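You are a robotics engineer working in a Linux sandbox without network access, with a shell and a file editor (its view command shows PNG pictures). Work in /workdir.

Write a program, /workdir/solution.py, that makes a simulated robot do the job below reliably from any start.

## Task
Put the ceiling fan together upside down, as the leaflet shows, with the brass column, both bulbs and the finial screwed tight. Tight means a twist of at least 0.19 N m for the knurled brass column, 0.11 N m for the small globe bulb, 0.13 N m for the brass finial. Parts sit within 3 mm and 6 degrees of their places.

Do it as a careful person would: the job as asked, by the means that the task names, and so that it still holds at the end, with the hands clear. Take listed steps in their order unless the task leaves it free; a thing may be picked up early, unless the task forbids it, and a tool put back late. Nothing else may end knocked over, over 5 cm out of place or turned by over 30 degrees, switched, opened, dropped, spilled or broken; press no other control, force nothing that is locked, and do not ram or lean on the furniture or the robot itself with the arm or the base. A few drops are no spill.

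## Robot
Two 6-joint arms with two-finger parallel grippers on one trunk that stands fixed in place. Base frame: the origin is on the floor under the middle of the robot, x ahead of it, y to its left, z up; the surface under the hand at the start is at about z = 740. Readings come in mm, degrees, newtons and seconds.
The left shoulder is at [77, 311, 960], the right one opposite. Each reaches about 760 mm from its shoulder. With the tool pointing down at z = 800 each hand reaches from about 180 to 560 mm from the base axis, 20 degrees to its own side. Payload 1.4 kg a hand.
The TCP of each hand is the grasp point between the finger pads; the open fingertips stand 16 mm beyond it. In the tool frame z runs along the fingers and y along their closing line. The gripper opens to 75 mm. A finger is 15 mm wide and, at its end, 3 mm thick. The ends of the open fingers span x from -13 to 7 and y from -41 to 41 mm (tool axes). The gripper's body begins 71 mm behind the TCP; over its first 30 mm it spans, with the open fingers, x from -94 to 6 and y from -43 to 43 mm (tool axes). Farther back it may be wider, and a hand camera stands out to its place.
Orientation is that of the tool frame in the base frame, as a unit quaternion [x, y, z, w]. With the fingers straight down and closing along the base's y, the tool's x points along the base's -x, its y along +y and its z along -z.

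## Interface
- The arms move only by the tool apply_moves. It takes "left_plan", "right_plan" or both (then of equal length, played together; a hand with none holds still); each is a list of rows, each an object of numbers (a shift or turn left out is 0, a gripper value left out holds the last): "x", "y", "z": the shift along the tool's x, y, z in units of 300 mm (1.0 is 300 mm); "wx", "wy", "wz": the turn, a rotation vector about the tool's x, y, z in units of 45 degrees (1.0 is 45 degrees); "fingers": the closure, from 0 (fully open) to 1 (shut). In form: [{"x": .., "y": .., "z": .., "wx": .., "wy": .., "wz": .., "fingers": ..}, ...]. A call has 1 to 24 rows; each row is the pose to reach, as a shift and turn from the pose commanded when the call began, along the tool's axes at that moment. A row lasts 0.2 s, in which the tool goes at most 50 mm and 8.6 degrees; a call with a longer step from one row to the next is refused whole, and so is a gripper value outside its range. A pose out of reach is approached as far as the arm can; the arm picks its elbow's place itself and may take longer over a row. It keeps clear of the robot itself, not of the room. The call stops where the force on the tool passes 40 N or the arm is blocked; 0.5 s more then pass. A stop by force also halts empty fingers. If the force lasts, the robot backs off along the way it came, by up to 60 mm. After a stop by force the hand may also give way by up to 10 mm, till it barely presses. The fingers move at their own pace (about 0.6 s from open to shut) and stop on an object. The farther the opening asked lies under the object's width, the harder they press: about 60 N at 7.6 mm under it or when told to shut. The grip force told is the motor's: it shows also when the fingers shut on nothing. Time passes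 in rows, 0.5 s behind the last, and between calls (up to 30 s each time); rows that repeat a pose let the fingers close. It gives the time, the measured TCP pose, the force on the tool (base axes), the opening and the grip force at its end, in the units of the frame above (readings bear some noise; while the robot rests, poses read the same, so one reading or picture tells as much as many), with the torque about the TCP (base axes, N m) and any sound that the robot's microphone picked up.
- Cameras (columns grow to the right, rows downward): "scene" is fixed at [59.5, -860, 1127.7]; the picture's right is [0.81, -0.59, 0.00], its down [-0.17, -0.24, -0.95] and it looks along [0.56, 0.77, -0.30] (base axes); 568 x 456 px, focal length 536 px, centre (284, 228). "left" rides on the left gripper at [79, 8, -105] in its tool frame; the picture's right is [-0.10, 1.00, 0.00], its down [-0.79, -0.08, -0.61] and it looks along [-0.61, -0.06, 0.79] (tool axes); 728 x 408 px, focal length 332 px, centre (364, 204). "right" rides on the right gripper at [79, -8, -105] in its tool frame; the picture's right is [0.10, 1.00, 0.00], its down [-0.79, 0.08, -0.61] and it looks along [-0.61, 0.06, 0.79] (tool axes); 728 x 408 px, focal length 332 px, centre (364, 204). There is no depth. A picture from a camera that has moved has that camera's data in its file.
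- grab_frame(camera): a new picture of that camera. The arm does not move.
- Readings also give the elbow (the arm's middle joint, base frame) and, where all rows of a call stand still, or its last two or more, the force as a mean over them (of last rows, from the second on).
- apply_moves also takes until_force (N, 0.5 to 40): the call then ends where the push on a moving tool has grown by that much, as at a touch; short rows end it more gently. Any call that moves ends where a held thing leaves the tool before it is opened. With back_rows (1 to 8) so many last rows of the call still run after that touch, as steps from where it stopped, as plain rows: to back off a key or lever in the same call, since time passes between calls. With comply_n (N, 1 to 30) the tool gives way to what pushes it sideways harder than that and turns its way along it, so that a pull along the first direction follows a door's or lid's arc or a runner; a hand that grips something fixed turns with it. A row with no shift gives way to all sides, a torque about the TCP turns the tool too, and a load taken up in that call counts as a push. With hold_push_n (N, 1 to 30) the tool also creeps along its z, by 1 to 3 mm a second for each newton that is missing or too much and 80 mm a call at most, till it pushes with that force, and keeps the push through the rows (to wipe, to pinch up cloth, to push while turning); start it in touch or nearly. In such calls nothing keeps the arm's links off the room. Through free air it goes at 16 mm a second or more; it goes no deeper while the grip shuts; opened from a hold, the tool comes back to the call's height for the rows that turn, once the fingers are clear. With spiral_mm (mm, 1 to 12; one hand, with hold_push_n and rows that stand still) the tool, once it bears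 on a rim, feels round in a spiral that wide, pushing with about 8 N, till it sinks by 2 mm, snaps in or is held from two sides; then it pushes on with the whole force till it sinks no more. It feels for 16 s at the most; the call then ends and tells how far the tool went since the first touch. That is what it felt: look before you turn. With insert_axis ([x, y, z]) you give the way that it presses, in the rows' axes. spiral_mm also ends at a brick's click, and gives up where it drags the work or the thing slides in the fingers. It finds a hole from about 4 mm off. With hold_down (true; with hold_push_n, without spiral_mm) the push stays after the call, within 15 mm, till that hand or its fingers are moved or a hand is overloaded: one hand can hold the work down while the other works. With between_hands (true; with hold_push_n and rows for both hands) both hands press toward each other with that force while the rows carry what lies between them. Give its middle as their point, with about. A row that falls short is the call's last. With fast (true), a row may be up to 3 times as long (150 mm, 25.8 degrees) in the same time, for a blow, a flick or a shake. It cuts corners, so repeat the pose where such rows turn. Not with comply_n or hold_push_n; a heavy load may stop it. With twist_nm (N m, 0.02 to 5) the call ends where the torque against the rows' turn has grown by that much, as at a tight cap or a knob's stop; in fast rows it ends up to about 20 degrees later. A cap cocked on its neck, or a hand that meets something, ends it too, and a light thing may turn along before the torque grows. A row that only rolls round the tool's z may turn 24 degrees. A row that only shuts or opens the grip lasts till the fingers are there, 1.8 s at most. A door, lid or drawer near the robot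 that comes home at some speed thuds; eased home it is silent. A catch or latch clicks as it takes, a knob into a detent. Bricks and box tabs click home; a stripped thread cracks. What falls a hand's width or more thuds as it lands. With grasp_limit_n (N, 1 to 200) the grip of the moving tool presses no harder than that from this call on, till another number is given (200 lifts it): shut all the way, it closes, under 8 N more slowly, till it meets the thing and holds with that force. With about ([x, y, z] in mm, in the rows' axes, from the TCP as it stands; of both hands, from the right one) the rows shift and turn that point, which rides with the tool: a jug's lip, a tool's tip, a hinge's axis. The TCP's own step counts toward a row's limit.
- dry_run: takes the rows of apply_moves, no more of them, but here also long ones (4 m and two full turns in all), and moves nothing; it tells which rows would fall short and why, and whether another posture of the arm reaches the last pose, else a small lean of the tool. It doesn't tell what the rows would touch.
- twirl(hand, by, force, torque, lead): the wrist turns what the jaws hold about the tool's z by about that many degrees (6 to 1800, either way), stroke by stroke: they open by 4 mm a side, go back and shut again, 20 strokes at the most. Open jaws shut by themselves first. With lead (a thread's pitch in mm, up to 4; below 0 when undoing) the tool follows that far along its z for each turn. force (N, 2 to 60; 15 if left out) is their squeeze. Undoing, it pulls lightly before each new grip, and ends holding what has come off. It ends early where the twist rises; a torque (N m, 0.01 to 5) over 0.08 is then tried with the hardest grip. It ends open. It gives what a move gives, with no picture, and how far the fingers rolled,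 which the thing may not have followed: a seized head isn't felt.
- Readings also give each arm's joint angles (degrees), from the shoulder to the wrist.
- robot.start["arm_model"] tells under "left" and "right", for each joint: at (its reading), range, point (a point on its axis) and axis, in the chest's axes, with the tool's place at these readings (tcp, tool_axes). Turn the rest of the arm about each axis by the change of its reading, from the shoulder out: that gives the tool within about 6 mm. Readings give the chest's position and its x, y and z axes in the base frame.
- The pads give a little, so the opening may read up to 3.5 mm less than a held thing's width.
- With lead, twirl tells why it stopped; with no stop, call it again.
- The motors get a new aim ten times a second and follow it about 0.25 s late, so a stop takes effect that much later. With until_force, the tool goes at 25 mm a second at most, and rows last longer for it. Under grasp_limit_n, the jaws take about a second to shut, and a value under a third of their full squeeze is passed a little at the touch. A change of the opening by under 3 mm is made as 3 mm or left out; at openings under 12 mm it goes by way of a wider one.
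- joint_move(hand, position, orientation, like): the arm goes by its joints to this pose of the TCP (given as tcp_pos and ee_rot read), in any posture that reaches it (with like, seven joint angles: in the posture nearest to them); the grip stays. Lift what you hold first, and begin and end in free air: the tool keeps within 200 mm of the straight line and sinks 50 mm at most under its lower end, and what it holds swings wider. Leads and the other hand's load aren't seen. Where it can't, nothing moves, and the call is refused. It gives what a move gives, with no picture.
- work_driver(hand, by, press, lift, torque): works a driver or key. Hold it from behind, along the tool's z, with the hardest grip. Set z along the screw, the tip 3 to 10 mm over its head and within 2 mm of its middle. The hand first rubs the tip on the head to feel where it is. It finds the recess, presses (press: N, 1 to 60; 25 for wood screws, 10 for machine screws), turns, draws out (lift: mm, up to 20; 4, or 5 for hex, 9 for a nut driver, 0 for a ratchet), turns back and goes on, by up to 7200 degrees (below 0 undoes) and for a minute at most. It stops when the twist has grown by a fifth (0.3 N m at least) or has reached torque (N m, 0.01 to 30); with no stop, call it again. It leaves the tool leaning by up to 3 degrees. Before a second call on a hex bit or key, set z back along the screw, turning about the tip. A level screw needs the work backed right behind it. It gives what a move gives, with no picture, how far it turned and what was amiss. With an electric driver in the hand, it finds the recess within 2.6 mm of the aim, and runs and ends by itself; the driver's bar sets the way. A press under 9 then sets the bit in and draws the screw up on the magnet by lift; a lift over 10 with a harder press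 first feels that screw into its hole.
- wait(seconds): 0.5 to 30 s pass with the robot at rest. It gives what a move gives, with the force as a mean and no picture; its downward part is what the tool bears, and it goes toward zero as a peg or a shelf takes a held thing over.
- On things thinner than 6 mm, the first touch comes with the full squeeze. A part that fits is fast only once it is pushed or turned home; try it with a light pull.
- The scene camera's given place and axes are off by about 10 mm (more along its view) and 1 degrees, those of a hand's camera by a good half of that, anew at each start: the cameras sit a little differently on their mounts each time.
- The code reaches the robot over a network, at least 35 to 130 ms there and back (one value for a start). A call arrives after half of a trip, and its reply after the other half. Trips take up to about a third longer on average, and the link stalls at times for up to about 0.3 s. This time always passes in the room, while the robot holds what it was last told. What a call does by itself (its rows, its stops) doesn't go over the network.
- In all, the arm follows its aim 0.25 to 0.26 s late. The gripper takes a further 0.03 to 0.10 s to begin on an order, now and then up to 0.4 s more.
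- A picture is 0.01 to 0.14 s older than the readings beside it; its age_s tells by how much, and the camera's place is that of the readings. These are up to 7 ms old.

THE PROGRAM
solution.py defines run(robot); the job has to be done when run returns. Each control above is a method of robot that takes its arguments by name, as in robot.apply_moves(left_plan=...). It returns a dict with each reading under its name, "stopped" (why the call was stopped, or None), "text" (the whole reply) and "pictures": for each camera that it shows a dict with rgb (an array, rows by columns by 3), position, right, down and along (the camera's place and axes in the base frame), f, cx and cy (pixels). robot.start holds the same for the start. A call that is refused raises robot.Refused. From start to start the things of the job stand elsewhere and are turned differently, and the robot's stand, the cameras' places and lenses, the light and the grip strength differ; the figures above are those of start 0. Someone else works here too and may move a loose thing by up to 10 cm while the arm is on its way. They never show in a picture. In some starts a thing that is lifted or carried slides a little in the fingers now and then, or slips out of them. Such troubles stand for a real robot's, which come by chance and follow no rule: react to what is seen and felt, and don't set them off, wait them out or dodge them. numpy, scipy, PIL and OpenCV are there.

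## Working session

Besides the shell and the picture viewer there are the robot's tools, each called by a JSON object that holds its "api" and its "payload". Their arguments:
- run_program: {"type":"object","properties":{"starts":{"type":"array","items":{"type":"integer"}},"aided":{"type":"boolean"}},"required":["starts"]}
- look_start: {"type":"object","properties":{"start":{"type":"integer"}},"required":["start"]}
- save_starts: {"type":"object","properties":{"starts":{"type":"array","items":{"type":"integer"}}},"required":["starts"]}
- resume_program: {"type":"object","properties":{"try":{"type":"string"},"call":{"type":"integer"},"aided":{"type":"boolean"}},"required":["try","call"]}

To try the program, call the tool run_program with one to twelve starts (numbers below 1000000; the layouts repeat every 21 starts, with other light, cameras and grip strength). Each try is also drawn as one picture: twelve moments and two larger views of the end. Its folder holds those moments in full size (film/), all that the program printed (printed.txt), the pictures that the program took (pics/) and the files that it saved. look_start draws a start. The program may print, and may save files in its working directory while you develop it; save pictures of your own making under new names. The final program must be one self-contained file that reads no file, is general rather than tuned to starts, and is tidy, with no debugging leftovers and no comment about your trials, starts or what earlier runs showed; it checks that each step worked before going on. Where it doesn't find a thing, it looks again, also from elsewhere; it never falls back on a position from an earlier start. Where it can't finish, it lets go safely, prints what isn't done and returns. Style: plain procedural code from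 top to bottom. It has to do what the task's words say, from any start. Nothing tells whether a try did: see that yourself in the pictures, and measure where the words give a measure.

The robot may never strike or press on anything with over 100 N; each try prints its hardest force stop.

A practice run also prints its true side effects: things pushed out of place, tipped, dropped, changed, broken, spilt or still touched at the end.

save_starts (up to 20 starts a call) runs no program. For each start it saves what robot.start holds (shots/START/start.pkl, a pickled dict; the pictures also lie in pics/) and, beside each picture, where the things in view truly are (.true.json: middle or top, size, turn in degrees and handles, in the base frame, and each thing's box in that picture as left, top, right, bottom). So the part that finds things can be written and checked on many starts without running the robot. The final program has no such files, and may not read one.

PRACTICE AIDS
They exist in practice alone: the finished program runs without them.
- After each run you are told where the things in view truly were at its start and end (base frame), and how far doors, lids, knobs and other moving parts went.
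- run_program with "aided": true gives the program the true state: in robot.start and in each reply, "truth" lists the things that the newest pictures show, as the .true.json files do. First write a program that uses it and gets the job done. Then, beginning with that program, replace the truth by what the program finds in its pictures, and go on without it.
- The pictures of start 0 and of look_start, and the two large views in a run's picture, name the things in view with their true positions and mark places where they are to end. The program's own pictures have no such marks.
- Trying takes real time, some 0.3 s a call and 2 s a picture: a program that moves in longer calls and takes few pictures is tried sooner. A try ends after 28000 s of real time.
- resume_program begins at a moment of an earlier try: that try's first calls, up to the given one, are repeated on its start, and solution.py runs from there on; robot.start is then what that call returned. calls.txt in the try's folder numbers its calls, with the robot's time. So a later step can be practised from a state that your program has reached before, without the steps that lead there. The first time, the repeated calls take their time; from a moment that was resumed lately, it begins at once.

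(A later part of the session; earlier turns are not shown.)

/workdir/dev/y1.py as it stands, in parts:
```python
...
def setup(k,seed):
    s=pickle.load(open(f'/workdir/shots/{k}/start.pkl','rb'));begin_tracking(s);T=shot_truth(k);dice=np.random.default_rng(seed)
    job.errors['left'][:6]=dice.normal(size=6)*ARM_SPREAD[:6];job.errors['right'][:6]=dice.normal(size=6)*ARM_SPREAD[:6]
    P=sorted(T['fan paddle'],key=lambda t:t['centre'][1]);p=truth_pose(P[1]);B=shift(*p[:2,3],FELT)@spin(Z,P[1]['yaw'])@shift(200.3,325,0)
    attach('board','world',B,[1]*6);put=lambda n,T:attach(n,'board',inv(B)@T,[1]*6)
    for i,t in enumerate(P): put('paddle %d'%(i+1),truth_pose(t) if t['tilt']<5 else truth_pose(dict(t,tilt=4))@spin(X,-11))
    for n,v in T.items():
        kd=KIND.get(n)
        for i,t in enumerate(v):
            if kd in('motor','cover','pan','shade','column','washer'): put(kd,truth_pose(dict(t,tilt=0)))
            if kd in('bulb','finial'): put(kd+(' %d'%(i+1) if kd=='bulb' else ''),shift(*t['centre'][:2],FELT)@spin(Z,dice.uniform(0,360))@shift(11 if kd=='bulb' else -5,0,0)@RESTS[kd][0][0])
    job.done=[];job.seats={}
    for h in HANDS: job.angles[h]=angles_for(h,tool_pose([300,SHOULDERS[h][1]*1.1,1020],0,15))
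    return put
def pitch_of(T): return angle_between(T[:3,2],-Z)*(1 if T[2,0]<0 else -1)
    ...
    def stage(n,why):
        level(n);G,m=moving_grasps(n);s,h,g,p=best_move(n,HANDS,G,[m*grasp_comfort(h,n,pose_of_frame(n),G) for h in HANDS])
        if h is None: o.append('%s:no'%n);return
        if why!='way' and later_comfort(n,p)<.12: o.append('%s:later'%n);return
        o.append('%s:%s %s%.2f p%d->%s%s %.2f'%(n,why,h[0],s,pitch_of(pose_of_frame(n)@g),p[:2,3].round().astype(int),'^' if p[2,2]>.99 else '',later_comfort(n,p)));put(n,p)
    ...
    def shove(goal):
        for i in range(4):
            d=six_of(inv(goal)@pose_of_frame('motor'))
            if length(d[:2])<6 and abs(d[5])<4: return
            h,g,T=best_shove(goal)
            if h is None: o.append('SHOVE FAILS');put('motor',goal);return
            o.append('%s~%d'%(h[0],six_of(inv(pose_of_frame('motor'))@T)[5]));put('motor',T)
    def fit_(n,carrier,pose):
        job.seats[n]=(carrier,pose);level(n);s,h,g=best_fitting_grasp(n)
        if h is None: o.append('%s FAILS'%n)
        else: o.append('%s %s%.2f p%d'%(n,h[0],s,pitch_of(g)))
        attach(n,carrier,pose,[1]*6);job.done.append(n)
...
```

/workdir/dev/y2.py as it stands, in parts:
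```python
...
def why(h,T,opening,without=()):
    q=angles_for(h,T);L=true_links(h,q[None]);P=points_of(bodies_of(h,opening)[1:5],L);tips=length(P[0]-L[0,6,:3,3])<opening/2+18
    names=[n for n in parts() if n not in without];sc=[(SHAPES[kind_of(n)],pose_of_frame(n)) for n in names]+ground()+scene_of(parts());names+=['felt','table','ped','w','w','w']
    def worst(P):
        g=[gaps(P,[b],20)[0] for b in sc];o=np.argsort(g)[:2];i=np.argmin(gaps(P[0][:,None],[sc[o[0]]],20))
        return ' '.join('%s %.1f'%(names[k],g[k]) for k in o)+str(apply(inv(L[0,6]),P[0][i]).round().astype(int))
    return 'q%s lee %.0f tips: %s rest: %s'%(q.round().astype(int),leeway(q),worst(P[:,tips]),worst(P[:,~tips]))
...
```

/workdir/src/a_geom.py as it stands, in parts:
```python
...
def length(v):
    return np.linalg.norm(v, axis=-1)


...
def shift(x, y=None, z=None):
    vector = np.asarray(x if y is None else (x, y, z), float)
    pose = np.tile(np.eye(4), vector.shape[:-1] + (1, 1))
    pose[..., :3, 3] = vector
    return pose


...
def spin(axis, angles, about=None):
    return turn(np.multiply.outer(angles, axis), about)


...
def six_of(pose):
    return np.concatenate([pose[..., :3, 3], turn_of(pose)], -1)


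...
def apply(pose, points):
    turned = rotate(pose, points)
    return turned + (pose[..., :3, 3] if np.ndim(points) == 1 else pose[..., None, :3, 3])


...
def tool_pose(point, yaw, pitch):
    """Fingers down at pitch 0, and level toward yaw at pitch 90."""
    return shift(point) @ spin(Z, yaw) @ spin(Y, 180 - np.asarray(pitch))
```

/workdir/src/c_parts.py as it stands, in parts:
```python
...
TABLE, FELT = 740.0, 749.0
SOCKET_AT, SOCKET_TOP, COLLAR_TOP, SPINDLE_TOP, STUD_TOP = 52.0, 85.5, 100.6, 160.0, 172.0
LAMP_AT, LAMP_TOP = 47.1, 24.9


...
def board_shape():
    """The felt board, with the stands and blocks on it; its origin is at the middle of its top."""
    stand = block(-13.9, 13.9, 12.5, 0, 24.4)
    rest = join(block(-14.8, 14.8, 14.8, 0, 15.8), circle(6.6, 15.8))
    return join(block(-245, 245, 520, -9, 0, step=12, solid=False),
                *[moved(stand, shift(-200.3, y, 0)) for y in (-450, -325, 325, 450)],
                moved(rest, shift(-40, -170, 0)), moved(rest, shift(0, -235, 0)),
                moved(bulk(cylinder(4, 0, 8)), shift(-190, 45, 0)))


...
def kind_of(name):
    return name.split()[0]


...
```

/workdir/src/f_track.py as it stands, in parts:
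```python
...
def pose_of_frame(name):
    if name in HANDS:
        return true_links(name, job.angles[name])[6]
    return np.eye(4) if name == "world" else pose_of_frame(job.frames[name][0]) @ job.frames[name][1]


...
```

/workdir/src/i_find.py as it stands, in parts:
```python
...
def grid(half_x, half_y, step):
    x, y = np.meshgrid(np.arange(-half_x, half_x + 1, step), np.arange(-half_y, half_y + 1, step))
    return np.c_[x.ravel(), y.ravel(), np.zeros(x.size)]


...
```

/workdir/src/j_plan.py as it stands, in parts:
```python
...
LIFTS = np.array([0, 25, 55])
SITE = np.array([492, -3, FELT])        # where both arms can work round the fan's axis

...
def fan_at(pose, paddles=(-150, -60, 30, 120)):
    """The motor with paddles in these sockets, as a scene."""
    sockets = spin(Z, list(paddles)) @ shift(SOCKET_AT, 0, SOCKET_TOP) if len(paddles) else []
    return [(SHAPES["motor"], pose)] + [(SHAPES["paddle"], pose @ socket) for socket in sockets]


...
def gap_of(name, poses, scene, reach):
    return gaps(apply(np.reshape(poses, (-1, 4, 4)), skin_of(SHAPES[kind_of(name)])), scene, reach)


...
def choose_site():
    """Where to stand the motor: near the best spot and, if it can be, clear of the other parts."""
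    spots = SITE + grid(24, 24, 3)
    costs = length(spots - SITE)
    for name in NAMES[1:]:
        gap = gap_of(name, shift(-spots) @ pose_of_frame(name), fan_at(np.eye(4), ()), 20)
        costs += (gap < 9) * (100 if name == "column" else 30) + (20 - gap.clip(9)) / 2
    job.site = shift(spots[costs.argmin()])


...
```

```bash
cd /workdir; python - <<'EOF'
p='src/j_plan.py';s=open(p).read()
s=s.replace("SITE = np.array([492, -3, FELT])","SITE = np.array([478, 0, FELT]) ")
s=s.replace('''    for name in NAMES[1:]:
        gap = gap_of(name, shift(-spots) @ pose_of_frame(name), fan_at(np.eye(4), ()), 20)
        costs += (gap < 9) * (100 if name == "column" else 30) + (20 - gap.clip(9)) / 2
''','''    costs[length(spots - apply(pose_of_frame("board"), DOWEL)) < 88] = np.inf
    for name in NAMES[1:]:
        costs += 12 * (gap_of(name, shift(-spots) @ pose_of_frame(name), fan_at(np.eye(4), ()), 20) < 9)
''').replace("grid(24, 24, 3)","grid(45, 30, 3)")
open(p,'w').write(s)
p='src/c_parts.py';s=open(p).read()
s=s.replace("shift(-190, 45, 0)","shift(DOWEL)").replace("LAMP_AT, LAMP_TOP = 47.1, 24.9","LAMP_AT, LAMP_TOP = 47.1, 24.9\nDOWEL = np.array([-190.0, 45, 0])")
open(p,'w').write(s)
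p='dev/y1.py';s=open(p).read()
s=s.replace("spin(Z,dice.uniform(0,360))@shift(11","spin(Z,{719:126,729:-100,787:-126,723:121}.get(int(t['centre'][0]),dice.uniform(0,360)))@shift(11")
s=s.replace("if h is None: o.append('%s:no'%n);return","if h is None: o.append('%s:no'%n);return").replace("        else: o.append('%s %s%.2f p%d'%(n,h[0],s,pitch_of(g)))","        elif s<.5 and (s<.25 or kind_of(n) not in('paddle','bulb')): o.append('%s %s%.2f p%d'%(n,h[0],s,pitch_of(g)))").replace("            o.append('%s~%d'%(h[0],six_of(inv(pose_of_frame('motor'))@T)[5]));put","            put")
open(p,'w').write(s)
EOF
cd dev; export OMP_NUM_THREADS=1 OPENBLAS_NUM_THREADS=1; (python y1.py "range(0,21,2)" 0 > /tmp/a.txt 2>&1 &  python y1.py "range(1,21,2)" 0 > /tmp/b.txt 2>&1; wait); cat /tmp/a.txt /tmp/b.txt | sed 's/ | /|/g; s/  */ /g'; python - <<'EOF'
from y2 import *
for k in (6,10,0,4,20):
    setup(k,k);print(k,{n:six_of(pose_of_frame(n))[[0,1,5]].round().tolist() for n in ('cover','pan','paddle 3','paddle 4','board')})
put=setup(4,4);c=apply(pose_of_frame('bulb 2'),38.6*Z);del job.frames['paddle 2'];print(job.errors['right'][:6])
for p,r in ((55,0),(57,15),(57,-15),(59,25),(59,-25)):
    for y in (0,10): print('bulb',p,r,y,why('right',tool_pose(c,y,p)@spin(Z,r)@shift(-3,0,-12),46))
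EOF
```

```text
0 site [478 0 0]|column:way l0.89 p42->[456 432]^ 1.00|B1: l0.77 p42->[364 386] 1.00|B2: r0.01 p56->[ 374 -231] 0.83|washer: l0.52 p0->[501 417]^ 0.52|finial: r0.57 p0->[ 388 -143] 0.77|P4 l0.00 p6|pan l0.44 p52 6s
2 site [484 0 0]|column:way r0.88 p42->[ 396 -438]^ 1.00|B1: r0.63 p0->[ 370 -132] 0.88|B2:no|washer: r0.52 p15->[ 401 -313]^ 0.53|finial: r0.02 p15->[ 394 -209] 0.72|B2: r0.00 p57->[ 510 -378] 0.55|P1 r0.24 p-7|P4 l0.14 p-7|P3 l0.07 p-7|pan l0.45 p52|shade r0.44 p68 6s
4 site [502 0 0]|column: l0.88 p42->[476 382]^ 1.00|B1: r0.58 p0->[ 373 -169] 0.88|B2: r0.00 p58->[ 414 -399] 0.72|washer: r0.51 p15->[ 421 -293]^ 0.53|P4 l0.04 p0|P3 l0.01 p-19 5s
6 site [478 0 0]|cover:no|B2: r0.48 p15->[ 359 -123] 0.88|washer: r0.48 p15->[ 371 -243]^ 0.53|cover:no|cover:no|cover: r0.09 p54->[ 462 -412]^ 1.00 6s
8 site [478 0 0]|B1: r0.92 p0->[ 323 -233] 1.00|B2: r0.42 p50->[ 340 -159] 0.64|P3 FAILS|washer r0.18 p50 4s
10 site [481 -9 0]|column:way r0.88 p42->[ 401 -427]^ 1.00|B1: r0.69 p0->[ 375 -177] 0.88|B2: r0.18 p42->[ 403 -266] 0.53|washer: l0.43 p15->[392 358]^ 0.52|cover l0.20 p54 5s
12 site [478 0 0]|B2: r0.39 p15->[ 361 -124] 0.88|washer: r0.45 p15->[ 355 -265]^ 0.46|finial: r0.12 p0->[ 341 -184] 0.78|washer r0.45 p45 7s
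14 site [484 0 0]|column:way r0.78 p42->[ 396 -158]^ 0.88|B1: r0.48 p15->[ 414 -399] 0.72|B2:no|washer: r0.54 p15->[ 401 -313]^ 0.53|finial: r0.48 p29->[ 394 -209] 0.72|B2: r0.01 p56->[ 417 -383] 0.88|P1 r0.20 p-7|P4 l0.09 p-7|P3 l0.03 p-7 5s
16 site [484 0 0]|column:way r0.88 p42->[ 396 -438]^ 1.00|B1: r0.12 p52->[ 363 -150] 0.54|B2: r0.73 p42->[ 363 -312] 1.00|washer: l0.41 p15->[401 347]^ 0.48|finial: r0.57 p0->[ 390 -212] 0.77|P1 r0.22 p-7|B1 r0.24 p70|washer l0.47 p45 4s
18 site [484 0 0]|column:way r0.78 p42->[ 396 -158]^ 0.88|B2: r0.44 p42->[ 365 -420] 1.00|finial: r0.50 p50->[ 387 -220] 0.60|P3 l0.20 p-7 3s
20 site [478 0 0]|B1:0.09 r0.74 p0->[ 354 -186] 0.88|B2: r0.87 p15->[ 360 -257] 0.94|P3 l0.20 p-15|B1 r0.24 p70 4s
1 site [481 0 0]|column:way r0.87 p42->[ 393 -432]^ 1.00|B2: r0.12 p50->[ 398 -271] 0.53|washer:0.02 l0.44 p15->[398 353]^ 0.52|finial: r0.59 p0->[ 386 -147] 0.77|P3 l0.20 p-7 7s
3 site [487 0 0]|column:way r0.88 p42->[ 406 -435]^ 1.00|B1: r0.55 p14->[ 375 -129] 0.88|B2: r0.35 p29->[ 407 -348] 0.82|washer: r0.52 p0->[ 407 -210]^ 0.53|P3 l0.23 p-12 7s
5 site [478 0 0]|column:way r0.88 p42->[ 399 -437]^ 1.00|B1: r0.65 p0->[ 368 -131] 0.88|B2: r0.74 p42->[ 364 -311] 1.00|washer r0.45 p45|finial r0.24 p74 4s
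7 site [484 0 0]|column:way r0.78 p42->[ 396 -158]^ 0.88|B2: r0.43 p42->[ 405 -291] 0.82|finial: r0.58 p0->[ 412 -110] 0.71|P1 r0.24 p-7|P3 l0.23 p-12|washer l0.49 p45 4s
9 site [484 0 0]|column:way r0.88 p42->[ 396 -438]^ 1.00|B1: l0.58 p42->[363 341] 1.00|B2: r0.41 p42->[ 370 -132] 0.88|washer: r0.50 p0->[ 401 -313]^ 0.53|P1 r0.20 p-7 4s
11 site [484 0 0]|column:way r0.78 p42->[ 396 -158]^ 0.88|B1:0.10 r0.47 p15->[ 414 -399] 0.72|B2: r0.38 p42->[ 363 -312] 0.88|washer:way r0.40 p0->[ 401 -213]^ 0.53|P2 r0.24 p-7|P1 r0.12 p-3 5s
13 site [484 0 0]|column:way r0.78 p42->[ 396 -158]^ 0.88|B1: r0.28 p29->[ 365 -420] 1.00|B2: r0.21 p15->[ 367 -331] 0.83|washer: r0.45 p0->[ 401 -213]^ 0.53 5s
15 site [478 0 0]|B1: r0.46 p0->[ 334 -233] 1.00|B2: r0.53 p50->[ 356 -178] 0.83|washer: r0.43 p15->[ 351 -383]^ 0.46|finial: r0.49 p0->[ 397 -250] 0.60|B1: r0.82 p15->[ 373 -339] 1.00|B2 r0.09 p70|washer r0.46 p45 6s
17 site [478 0 0]|B1: r0.99 p14->[ 314 -233] 1.00|B2: r0.07 p52->[ 376 -130] 0.82|finial: r0.85 p15->[ 337 -386] 0.88|washer l0.45 p50 4s
19 site [484 0 0]|column:way r0.88 p42->[ 396 -438]^ 1.00|B1: r0.62 p0->[ 370 -132] 0.88|B2: r0.55 p15->[ 380 -345] 0.88|washer: l0.40 p15->[401 347]^ 0.48|washer l0.47 p45 5s
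6 {'cover': [447.0, 181.0, -85.0], 'pan': [690.0, 390.0, 0.0], 'paddle 3': [334.0, 325.0, 0.0], 'paddle 4': [334.0, 450.0, 0.0], 'board': [534.0, 0.0, 0.0]}
10 {'cover': [491.0, 136.0, 97.0], 'pan': [735.0, 355.0, 1.0], 'paddle 3': [379.0, 286.0, 1.0], 'paddle 4': [377.0, 411.0, 1.0], 'board': [582.0, -36.0, 1.0]}
0 {'cover': [565.0, 185.0, 0.0], 'pan': [740.0, 390.0, 0.0], 'paddle 3': [384.0, 325.0, 0.0], 'paddle 4': [397.0, 592.0, -34.0], 'board': [584.0, 0.0, 0.0]}
4 {'cover': [565.0, 135.0, 0.0], 'pan': [740.0, 340.0, 0.0], 'paddle 3': [384.0, 275.0, 0.0], 'paddle 4': [411.0, 513.0, -7.0], 'board': [584.0, -50.0, 0.0]}
20 {'cover': [516.0, 175.0, -1.0], 'pan': [693.0, 378.0, -1.0], 'paddle 3': [337.0, 317.0, -1.0], 'paddle 4': [337.0, 561.0, -28.0], 'board': [536.0, -11.0, -1.0]}
[-0.31  0.09 -0.96  0.73  0.35  3.15]
bulb 55 0 0 q[ 2 91 14 19  1 -2] lee -8 tips: bulb 2 6.4 felt 11.7[ 6 23 16] rest: felt 7.0 board 12.3[ 104    2 -117]
bulb 55 0 10 q[ 0 91 14 19 -9 -9] lee -8 tips: bulb 2 6.9 felt 11.8[  6 -23  16] rest: felt 7.0 board 12.5[ 104    2 -117]
bulb 57 15 0 q[ 1 87 25 11  0 12] lee 3 tips: bulb 2 4.1 felt 6.8[ 6 23 16] rest: felt 1.1 table 10.1[ 102  -22 -117]
bulb 57 15 10 q[ -1  92  14  17 -10   6] lee -8 tips: bulb 2 6.3 felt 6.9[ 5 23 16] rest: felt 1.2 table 10.2[ 102  -22 -117]
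bulb 57 -15 0 q[  3  88  23  12   2 -16] lee 1 tips: bulb 2 5.7 felt 6.8[ 6 23 16] rest: felt 3.7 table 12.7[ 104    2 -117]
bulb 57 -15 10 q[  1  87  25  11  -8 -23] lee 3 tips: felt 6.8 bulb 2 6.9[ 6 23 16] rest: felt 3.7 table 12.7[ 104    2 -117]
bulb 59 25 0 q[ 0 82 36  2  0 22] lee 14 tips: felt 3.6 bulb 2 4.7[  5 -23  16] rest: felt -2.6 table 6.4[ 102  -22 -117]
bulb 59 25 10 q[ -2  87  27   7 -11  16] lee 5 tips: felt 3.6 bulb 2 5.7[  6 -23  16] rest: felt -2.6 table 6.4[ 102  -22 -117]
bulb 59 -25 0 q[  4  83  34   3   3 -26] lee 12 tips: felt 3.6 bulb 2 6.5[ 6 23 16] rest: felt 3.0 board 11.2[ 104    2 -117]
bulb 59 -25 10 q[  2  82  37   1  -8 -32] lee 15 tips: felt 3.6 bulb 2 7.3[ 5 23 16] rest: felt 3.0 table 12.0[ 104    2 -117]
```

```bash
cd /workdir; ls; wc -l src/*.py dev/*.py
```

```text
dev
old
pics
runs
shots
solution.py
src
start0
v
    95 src/a_geom.py
   152 src/b_shapes.py
   123 src/c_parts.py
   149 src/d_edges.py
    45 src/e_kin.py
   207 src/f_track.py
   138 src/g_room.py
   134 src/h_move.py
    95 src/i_find.py
   213 src/j_plan.py
    23 dev/aims.py
    63 dev/arm0.py
    54 dev/ba.py
   112 dev/exp1.py
    63 dev/exp2.py
    30 dev/fing.py
    45 dev/fing2.py
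    42 dev/fing3.py
    34 dev/hooks.py
    47 dev/kin.py
    78 dev/lib.py
    34 dev/models0.py
    20 dev/mont.py
    26 dev/show.py
    16 dev/t1.py
    26 dev/t2.py
    30 dev/t3.py
    40 dev/t4.py
    29 dev/t5.py
    15 dev/t6.py
    20 dev/t7.py
    25 dev/t8.py
    12 dev/t9.py
     8 dev/u1.py
    28 dev/u2.py
     8 dev/u3.py
    18 dev/u4.py
     6 dev/u5.py
     8 dev/u6.py
    25 dev/util.py
    10 dev/w1.py
    30 dev/w2.py
    12 dev/w3.py
    10 dev/x1.py
    35 dev/x2.py
     9 dev/x3.py
    20 dev/x4.py
    20 dev/x5.py
    18 dev/x6.py
    54 dev/y1.py
    25 dev/y2.py
    15 dev/y3.py
  2594 total
```

```bash
cd /workdir; cat src/a_geom.py src/b_shapes.py src/c_parts.py
```

```text
from functools import lru_cache
from types import SimpleNamespace

import cv2
import numpy as np
from scipy.sparse.csgraph import dijkstra
from scipy.spatial import ConvexHull
from scipy.spatial.transform import Rotation

X, Y, Z = np.eye(3)
job = SimpleNamespace()     # all that is known of the robot and the parts


class Failed(Exception):
    """A step that did not work."""


# ---------------------------------------------------------------- geometry
# Poses are 4 x 4 matrices, or stacks of them; lengths are in mm and angles in degrees.

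def length(v):
    return np.linalg.norm(v, axis=-1)


def unit(v):
    v = np.asarray(v, float)
    return v / np.maximum(length(v), 1e-9)[..., None]


def shift(x, y=None, z=None):
    vector = np.asarray(x if y is None else (x, y, z), float)
    pose = np.tile(np.eye(4), vector.shape[:-1] + (1, 1))
    pose[..., :3, 3] = vector
    return pose


def turn(vector, about=None):
    """The rotation by a rotation vector, about the origin or a given point."""
    vector = np.asarray(vector, float)
    pose = shift(0 * vector)
    matrices = Rotation.from_rotvec(np.radians(vector.reshape(-1, 3))).as_matrix()
    pose[..., :3, :3] = matrices.reshape(vector.shape + (3,))
    return pose if about is None else shift(about) @ pose @ shift(-np.asarray(about))


def spin(axis, angles, about=None):
    return turn(np.multiply.outer(angles, axis), about)


def turn_of(pose):
    return np.degrees(Rotation.from_matrix(pose[..., :3, :3]).as_rotvec())


def nudge(six, about=(0, 0, 0)):
    """A turn about a point and a shift, as one pose."""
    return shift(six[..., :3]) @ turn(six[..., 3:], about)


def six_of(pose):
    return np.concatenate([pose[..., :3, 3], turn_of(pose)], -1)


def inv(pose):
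    return np.linalg.inv(pose)


def rotate(pose, vectors):
    return np.asarray(vectors, float) @ pose[..., :3, :3].swapaxes(-1, -2)


def apply(pose, points):
    turned = rotate(pose, points)
    return turned + (pose[..., :3, 3] if np.ndim(points) == 1 else pose[..., None, :3, 3])


def heading(v):
    return np.degrees(np.arctan2(v[..., 1], v[..., 0]))


def toward(angle):
    angle = np.radians(angle)
    return np.stack([np.cos(angle), np.sin(angle), 0 * angle], -1)


def wrap(angle, period=360.0):
    return (angle + period / 2) % period - period / 2


def angle_between(a, b):
    return np.degrees(np.arccos(np.clip((unit(a) * unit(b)).sum(-1), -1, 1)))


def tool_pose(point, yaw, pitch):
    """Fingers down at pitch 0, and level toward yaw at pitch 90."""
    return shift(point) @ spin(Z, yaw) @ spin(Y, 180 - np.asarray(pitch))


# ---------------------------------------------------------------- shapes
# A shape lists what a camera can see of a part: points on its sharp edges
# (place, tangent, both faces' normals, spacing, tone), points on the outline
# of its round bodies, and convex solids that hide what lies behind them.
# The tone is -1 for a body darker than its surroundings, else 0.

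def edge_points(a, b, normal_1, normal_2, step, tone):
    count = max(1, int(length(b - a) / step + 0.37))
    along = ((np.arange(count) + 0.5) / count)[:, None]
    rest = np.r_[unit(b - a), normal_1, normal_2, length(b - a) / count, tone]
    return np.hstack([a + along * (b - a), np.tile(rest, (count, 1))])


def hull_planes(points):
    planes = ConvexHull(points).equations
    return planes[np.sort(np.unique(planes.round(4) + 0.0, axis=0, return_index=True)[1])]


def prism(bottom, top, step=3.0, tone=0, solid=True, sides=True):
    """A body between two polygons, both listed anticlockwise from above."""
    bottom, top = np.asarray(bottom, float), np.asarray(top, float)
    up = unit(np.cross(top - top.mean(0), np.roll(top, -1, 0) - top).sum(0))
    walls = unit(np.cross(np.roll(bottom, -1, 0) - bottom, top - bottom))
    edges = []
    for i, wall in enumerate(walls):
        k = (i + 1) % len(walls)
        edges.append(edge_points(top[i], top[k], wall, up, step, tone))
        edges.append(edge_points(bottom[i], bottom[k], wall, -up, step, tone))
        if sides:
            edges.append(edge_points(bottom[i], top[i], wall, walls[i - 1], step, tone))
    return dict(edges=np.vstack(edges), rounds=[], solids=[np.vstack([bottom, top])] if solid else [])


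def rectangle(x0, x1, half_y, z):
    return np.array([[x0, -half_y, z], [x1, -half_y, z], [x1, half_y, z], [x0, half_y, z]], float)


def block(x0, x1, half_y, z0, z1, **options):
    return prism(rectangle(x0, x1, half_y, z0), rectangle(x0, x1, half_y, z1), **options)


def outline(corners, facing=Z, step=2.5):
    """A closed line on a face, such as the mouth of a hole."""
    pairs = zip(corners, np.roll(corners, -1, 0))
    return dict(edges=np.vstack([edge_points(a, b, facing, facing, step, 0) for a, b in pairs]), rounds=[], solids=[])


def circle(radius, z, normal_1=(0, 1), normal_2=None, step=2.5, tone=0):
    """A round edge; its faces' normals are given as (outward, upward)."""
    count = 4 * max(3, int(1.57 * radius / step + 0.37))
    out = toward(np.arange(count) * 360 / count)
    normals = [out * n[0] + Z * n[1] for n in (normal_1, normal_1 if normal_2 is None else normal_2)]
    rest = np.tile([2 * np.pi * radius / count, tone], (count, 1))
    return dict(edges=np.hstack([out * radius + Z * z, np.cross(Z, out), *normals, rest]), rounds=[], solids=[])


def lathe(profile, sharp=(), step=2.5, tone=0, solid=True):
    """A convex round body from (radius, z) pairs, upward; sharp lists the pairs that are edges."""
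    profile = np.asarray(profile, float)
    runs = np.diff(profile, axis=0)
    normals = np.vstack([[0, -1], unit(runs[:, ::-1] * [1, -1]), [0, 1]])
    rows = []
    for start, run, normal in zip(profile, runs, normals[1:]):
        count = max(1, int(length(run) / step + 0.37))
        rows += [np.r_[start + run * (k + 0.5) / count, normal, length(run) / count, tone] for k in range(count)]
    ring = toward(np.arange(0, 360, 22.5))
    corners = np.vstack([ring * max(r, 0.1) + Z * z for r, z in profile])
    body = dict(edges=np.zeros((0, 14)), rounds=[(np.eye(4), np.array(rows))], solids=[corners] if solid else [])
    return join(body, *[circle(*profile[i], normals[i], normals[i + 1], step, tone) for i in sharp])


def cylinder(radius, z0, z1, **options):
    return lathe([(radius, z0), (radius, z1)], sharp=(0, 1), **options)


def bulk(shape):
    """The shape as an obstacle only, with no lines."""
    return dict(shape, edges=shape["edges"][:0], rounds=[])


def moved(shape, pose):
    edges = shape["edges"].copy()
    edges[:, :12] = rotate(pose, edges[:, :12].reshape(-1, 3)).reshape(-1, 12)
    edges[:, :3] += pose[:3, 3]
    return dict(edges=edges, rounds=[(pose @ at, rows) for at, rows in shape["rounds"]],
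                solids=[apply(pose, corners) for corners in shape["solids"]])


def join(*shapes):
    return dict(edges=np.vstack([s["edges"] for s in shapes]), rounds=sum((s["rounds"] for s in shapes), []),
                solids=sum((s["solids"] for s in shapes), []))


def contour(shape, eye):
    """Points, tangents, outward normals, spacings and tones of the shape's lines, and which ones face the eye."""
    edges = shape["edges"]
    sight = unit(eye - edges[:, :3])
    facing_1, facing_2 = (sight * edges[:, 6:9]).sum(1), (sight * edges[:, 9:12]).sum(1)
    rim = np.minimum(facing_1, facing_2) < 0
    rows = [np.c_[edges[:, :6], edges[:, 6:9] + edges[:, 9:12], edges[:, 12], edges[:, 13] * rim]]
    shown = [np.maximum(facing_1, facing_2) > 0.06]
    for at, profile in shape["rounds"]:
        local = apply(inv(at), eye)
        radius, z, outward, upward = profile[:, :4].T
        cosine = (radius - upward * (local[2] - z) / np.maximum(outward, 1e-3)) / max(np.hypot(*local[:2]), 1e-3)
        for side in (-1, 1):
            angle = np.arctan2(local[1], local[0]) + side * np.arccos(np.clip(cosine, -1, 1))
            out = np.c_[np.cos(angle), np.sin(angle), 0 * angle]
            points = apply(at, out * radius[:, None] + Z * z[:, None])
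            normals = rotate(at, out * outward[:, None] + Z * upward[:, None])
            rows.append(np.c_[points, unit(np.cross(normals, eye - points)), normals, profile[:, 4:]])
            shown.append(np.abs(cosine) < 1)
    return np.vstack(rows), np.concatenate(shown)


def hulls(shape):
    """The planes, middle and radius of each solid."""
    if "hulls" not in shape:
        shape["hulls"] = [(hull_planes(c), c.mean(0), length(c - c.mean(0)).max()) for c in shape["solids"]]
    return shape["hulls"]


def hidden(points, eye, shape, margin):
    """Which points lie behind the shape's solids, grown by a margin; all in the shape's frame."""
    behind = np.zeros(len(points), bool)
    rays = eye - points
    ways = unit(rays)
    for planes, middle, radius in hulls(shape):
        offset = middle - eye
        near = np.flatnonzero((offset @ offset - (ways @ offset) ** 2 < (radius + margin) ** 2) & ~behind)
        if len(near):
            depth = margin - points[near] @ planes[:, :3].T - planes[:, 3]
            rate = rays[near] @ planes[:, :3].T
            reach = depth / np.where(np.abs(rate) < 1e-9, 1e-9, rate)
            enter = np.where(rate < 0, reach, 0).max(1)
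            leave = np.where(rate >= 0, reach, 1).min(1)
            behind[near] = np.maximum(enter, 0) < np.minimum(leave, 1)
    return behind


def skin(shape, step):
    """Points spread over the faces of the shape's solids."""
    points = []
    for corners in shape["solids"]:
        for a, b, c in corners[ConvexHull(corners).simplices]:
            count = int(2 * max(length(b - a), length(c - a), length(c - b)) / step) + 1
            u, v = np.tril_indices(count + 1)
            points.append(a + np.outer(u, b - a) / count + np.outer(v, c - b) / count)
    points = np.vstack([*shape["solids"], *points])
    return points[np.unique(np.floor(points / step), axis=0, return_index=True)[1]]


# ---------------------------------------------------------------- the parts and the hands
# A round part has its origin at the middle of its lower end, as it sits in the fan.

TABLE, FELT = 740.0, 749.0
SOCKET_AT, SOCKET_TOP, COLLAR_TOP, SPINDLE_TOP, STUD_TOP = 52.0, 85.5, 100.6, 160.0, 172.0
LAMP_AT, LAMP_TOP = 47.1, 24.9
DOWEL = np.array([-190.0, 45, 0])


def motor_shape():
    socket = join(block(-13.7, 13.7, 12.7, 61.9, SOCKET_TOP, tone=-1), outline(rectangle(-9.2, 9.2, 7.8, SOCKET_TOP)))
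    return join(bulk(lathe([(66.5, 0), (86.2, 20), (86.2, 43), (70.1, 61.9)])),
                circle(86.2, 29, (1, 0), step=6), circle(86.2, 36.7, (1, 0), step=6),
                circle(70.1, 61.9, step=5), cylinder(20, 61.9, COLLAR_TOP),
                *[moved(socket, spin(Z, angle) @ shift(SOCKET_AT * X)) for angle in (45, 135, 225, 315)],
                block(-5.87, 5.87, 5.87, COLLAR_TOP, 157.6, tone=-1),
                lathe([(4.4, SPINDLE_TOP), (4.4, STUD_TOP)], sharp=(1,)))


def paddle_shape():
    """Its origin is where the peg leaves the bar, which runs along x."""
    root = 10.7 * toward(np.array([180, 210, 240, 270])) + [63.3, -23.7, 0]
    tip = 34.6 * toward(np.array([270, 292, 315, 338, 360])) + [222.5, -10, 0]
    half = np.vstack([root, tip])
    rim = np.vstack([half, half[::-1] * [1, -1, 1]])
    blade = moved(prism(rim - 3.8 * Z, rim, step=5, sides=False), shift(-0.85 * Z) @ spin(X, 11.6))
    return join(block(-9.6, 126.6, 8.7, 0, 12.4), block(-8, 8, 6.5, -20, 0), blade)


def pan_shape():
    lamp = join(cylinder(10.2, 3, LAMP_TOP, tone=-1), circle(7.4, LAMP_TOP))
    return join(bulk(cylinder(83.3, 0, 3)), circle(83.3, 11.2, (1, 0), (0, 1), step=5), circle(83.3, 0, (1, 0), step=5),
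                block(-16, 16, 16, 3, 25.9), outline(rectangle(-6.1, 6.1, 6.1, 25.9)),
                moved(lamp, shift(LAMP_AT * Y)), moved(lamp, shift(-LAMP_AT * Y)))


def bulb_shape():
    globe = 16 * toward(np.arange(-30, 91, 10))[:, :2] + [0, 38.6]
    return join(lathe([(5.3, 1), (5.3, 11)], sharp=(0,)), bulk(lathe([(5.3, 11), (6.9, 18.3)])),
                lathe([(6.9, 18.3), *globe]))


def board_shape():
    """The felt board, with the stands and blocks on it; its origin is at the middle of its top."""
    stand = block(-13.9, 13.9, 12.5, 0, 24.4)
    rest = join(block(-14.8, 14.8, 14.8, 0, 15.8), circle(6.6, 15.8))
    return join(block(-245, 245, 520, -9, 0, step=12, solid=False),
                *[moved(stand, shift(-200.3, y, 0)) for y in (-450, -325, 325, 450)],
                moved(rest, shift(-40, -170, 0)), moved(rest, shift(0, -235, 0)),
                moved(bulk(cylinder(4, 0, 8)), shift(DOWEL)))


SHAPES = dict(
    board=board_shape(), motor=motor_shape(), paddle=paddle_shape(), pan=pan_shape(), bulb=bulb_shape(),
    cover=join(lathe([(67.9, 0), (67.9, 2.8), (28.4, 10.8)], step=4), circle(67.9, 2.8, step=5),
               cylinder(27, 10.8, 33.8), circle(9.5, 33.8)),
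    column=join(lathe([(12.05, 0), (12.05, 54.3), (10.5, 56)], sharp=(0, 2)), lathe([(2.74, 56), (2.74, 99.5), (1.5, 100.9)])),
    shade=join(lathe([(77.8, 0), (77.9, 25), (77.3, 45), (70.8, 63), (57.2, 78), (31.1, 87), (18.8, 89.9)],
                     sharp=(0,), step=5), cylinder(18.85, 89.9, 104.1), circle(3.15, 104.1)),
    washer=join(cylinder(17, 0, 8.8, tone=-1), circle(4.1, 8.8)),
    finial=join(lathe([(11.8, 0), (11.8, 14.8), (4.5, 22.6)], sharp=(0,)), circle(4.15, 0, (0, -1)),
                lathe([(4.3, 23.5), (4.3, 28)])))
MIDDLES = dict(board=0 * Z, motor=85 * Z, paddle=80 * X, pan=15 * Z, bulb=36 * Z, cover=20 * Z, column=35 * Z,
               shade=85 * Z, washer=4.4 * Z, finial=9 * Z)
WEIGHTS = dict(paddle=0.9, cover=1.4, pan=1.6, column=0.9, bulb=0.2, shade=1.4, washer=0.1, finial=0.4)


def kind_of(name):
    return name.split()[0]


def mirror(hand):
    return np.array([1, 1 if hand == "left" else -1, 1])


def nominal_mount(hand):
    """The pose of the hand's camera in the tool's frame."""
    side = mirror(hand)[1]
    mount = shift(79, 8 * side, -105)
    axes = np.c_[[-0.1 * side, 1, 0], [-0.79, -0.08 * side, -0.61], [-0.61, -0.06 * side, 0.79]]
    mount[:3, :3] = Rotation.from_matrix(axes).as_matrix()
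    return mount


def finger_outline(hand, opening):
    """The lines of the open fingers as the hand's own camera sees them, each with the finger on one side."""
    runs = [(1, [(4.8, 2, 15.9), (4.8, 6.9, -11.1), (5, 21.8, -47.1), (3.4, 23.8, -51), (2.7, 24.2, -65)]),
            (1, [(-46.1, 1, -28.1), (-8.4, -1, 13.7), (5, -0.4, 16.9)]),
            (1, [(5.7, -31.6, -63.3), (5.5, -9.5, -63.2)]),
            (-1, [(-62, -25.8, -61.4), (5.4, -25.5, -61.4), (5.6, -25.4, -53.5), (5.3, -8, -11.2), (5, -3.5, 15.4),
                  (4.3, -1.2, 17.5), (-8.2, -0.6, 14.8), (-56, -3.3, -39.2)]),
            (0, [(-1.7, -17.9, -69.8), (-1.7, 1.9, -69.8)])]
    edges = []
    for side, corners in runs:
        corners = (np.array(corners) + Y * side * opening / 2) * mirror(hand)
        for a, b in zip(corners, corners[1:]):
            sight = unit(nominal_mount(hand)[:3, 3] - a)
            out = unit(np.cross(sight, b - a)) * mirror(hand)[1]
            edges.append(edge_points(a, b, unit(out + sight), unit(out - sight), 2.5, -1))
    return dict(edges=np.vstack(edges), rounds=[], solids=[])


@lru_cache(maxsize=None)
def gripper_shape(opening):
    """The fingers and the gripper's body, in the tool's frame."""
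    sections = np.array([[(x, y, z) for x in (back, 5.5) for y in (0, thick)] for z, back, thick in
                         [(16, -9, 2.5), (-11, -31, 7), (-35, -53, 17), (-50, -80, 24), (-62, -94, 25.5)]])
    pieces = [np.vstack(pair) + Y * opening / 2 for pair in (sections[:2], sections[1:4], sections[3:])]
    body = block(-94, 6, 45, -101, -62)
    return dict(bulk(body), solids=pieces + [piece * [1, -1, 1] for piece in pieces] + body["solids"])


def wrist_shape(hand):
    """The gripper's motor and the camera on its rod, in the tool's frame."""
    return bulk(join(moved(cylinder(32, -200, -101), shift(-44 * X)), block(-15, 85, 10, -140, -115),
                     moved(block(-12, 12, 12, -24, -1.5), nominal_mount(hand))))


WRISTS = {hand: wrist_shape(hand) for hand in ("left", "right")}
ARM_SHAPES = {1: bulk(block(-35, 35, 45, 0, 300)), 3: bulk(block(-80, 35, 38, -30, 105)),
              2: bulk(prism(rectangle(-95, 35, 45, -35), rectangle(-95, -25, 42, 280)))}
```

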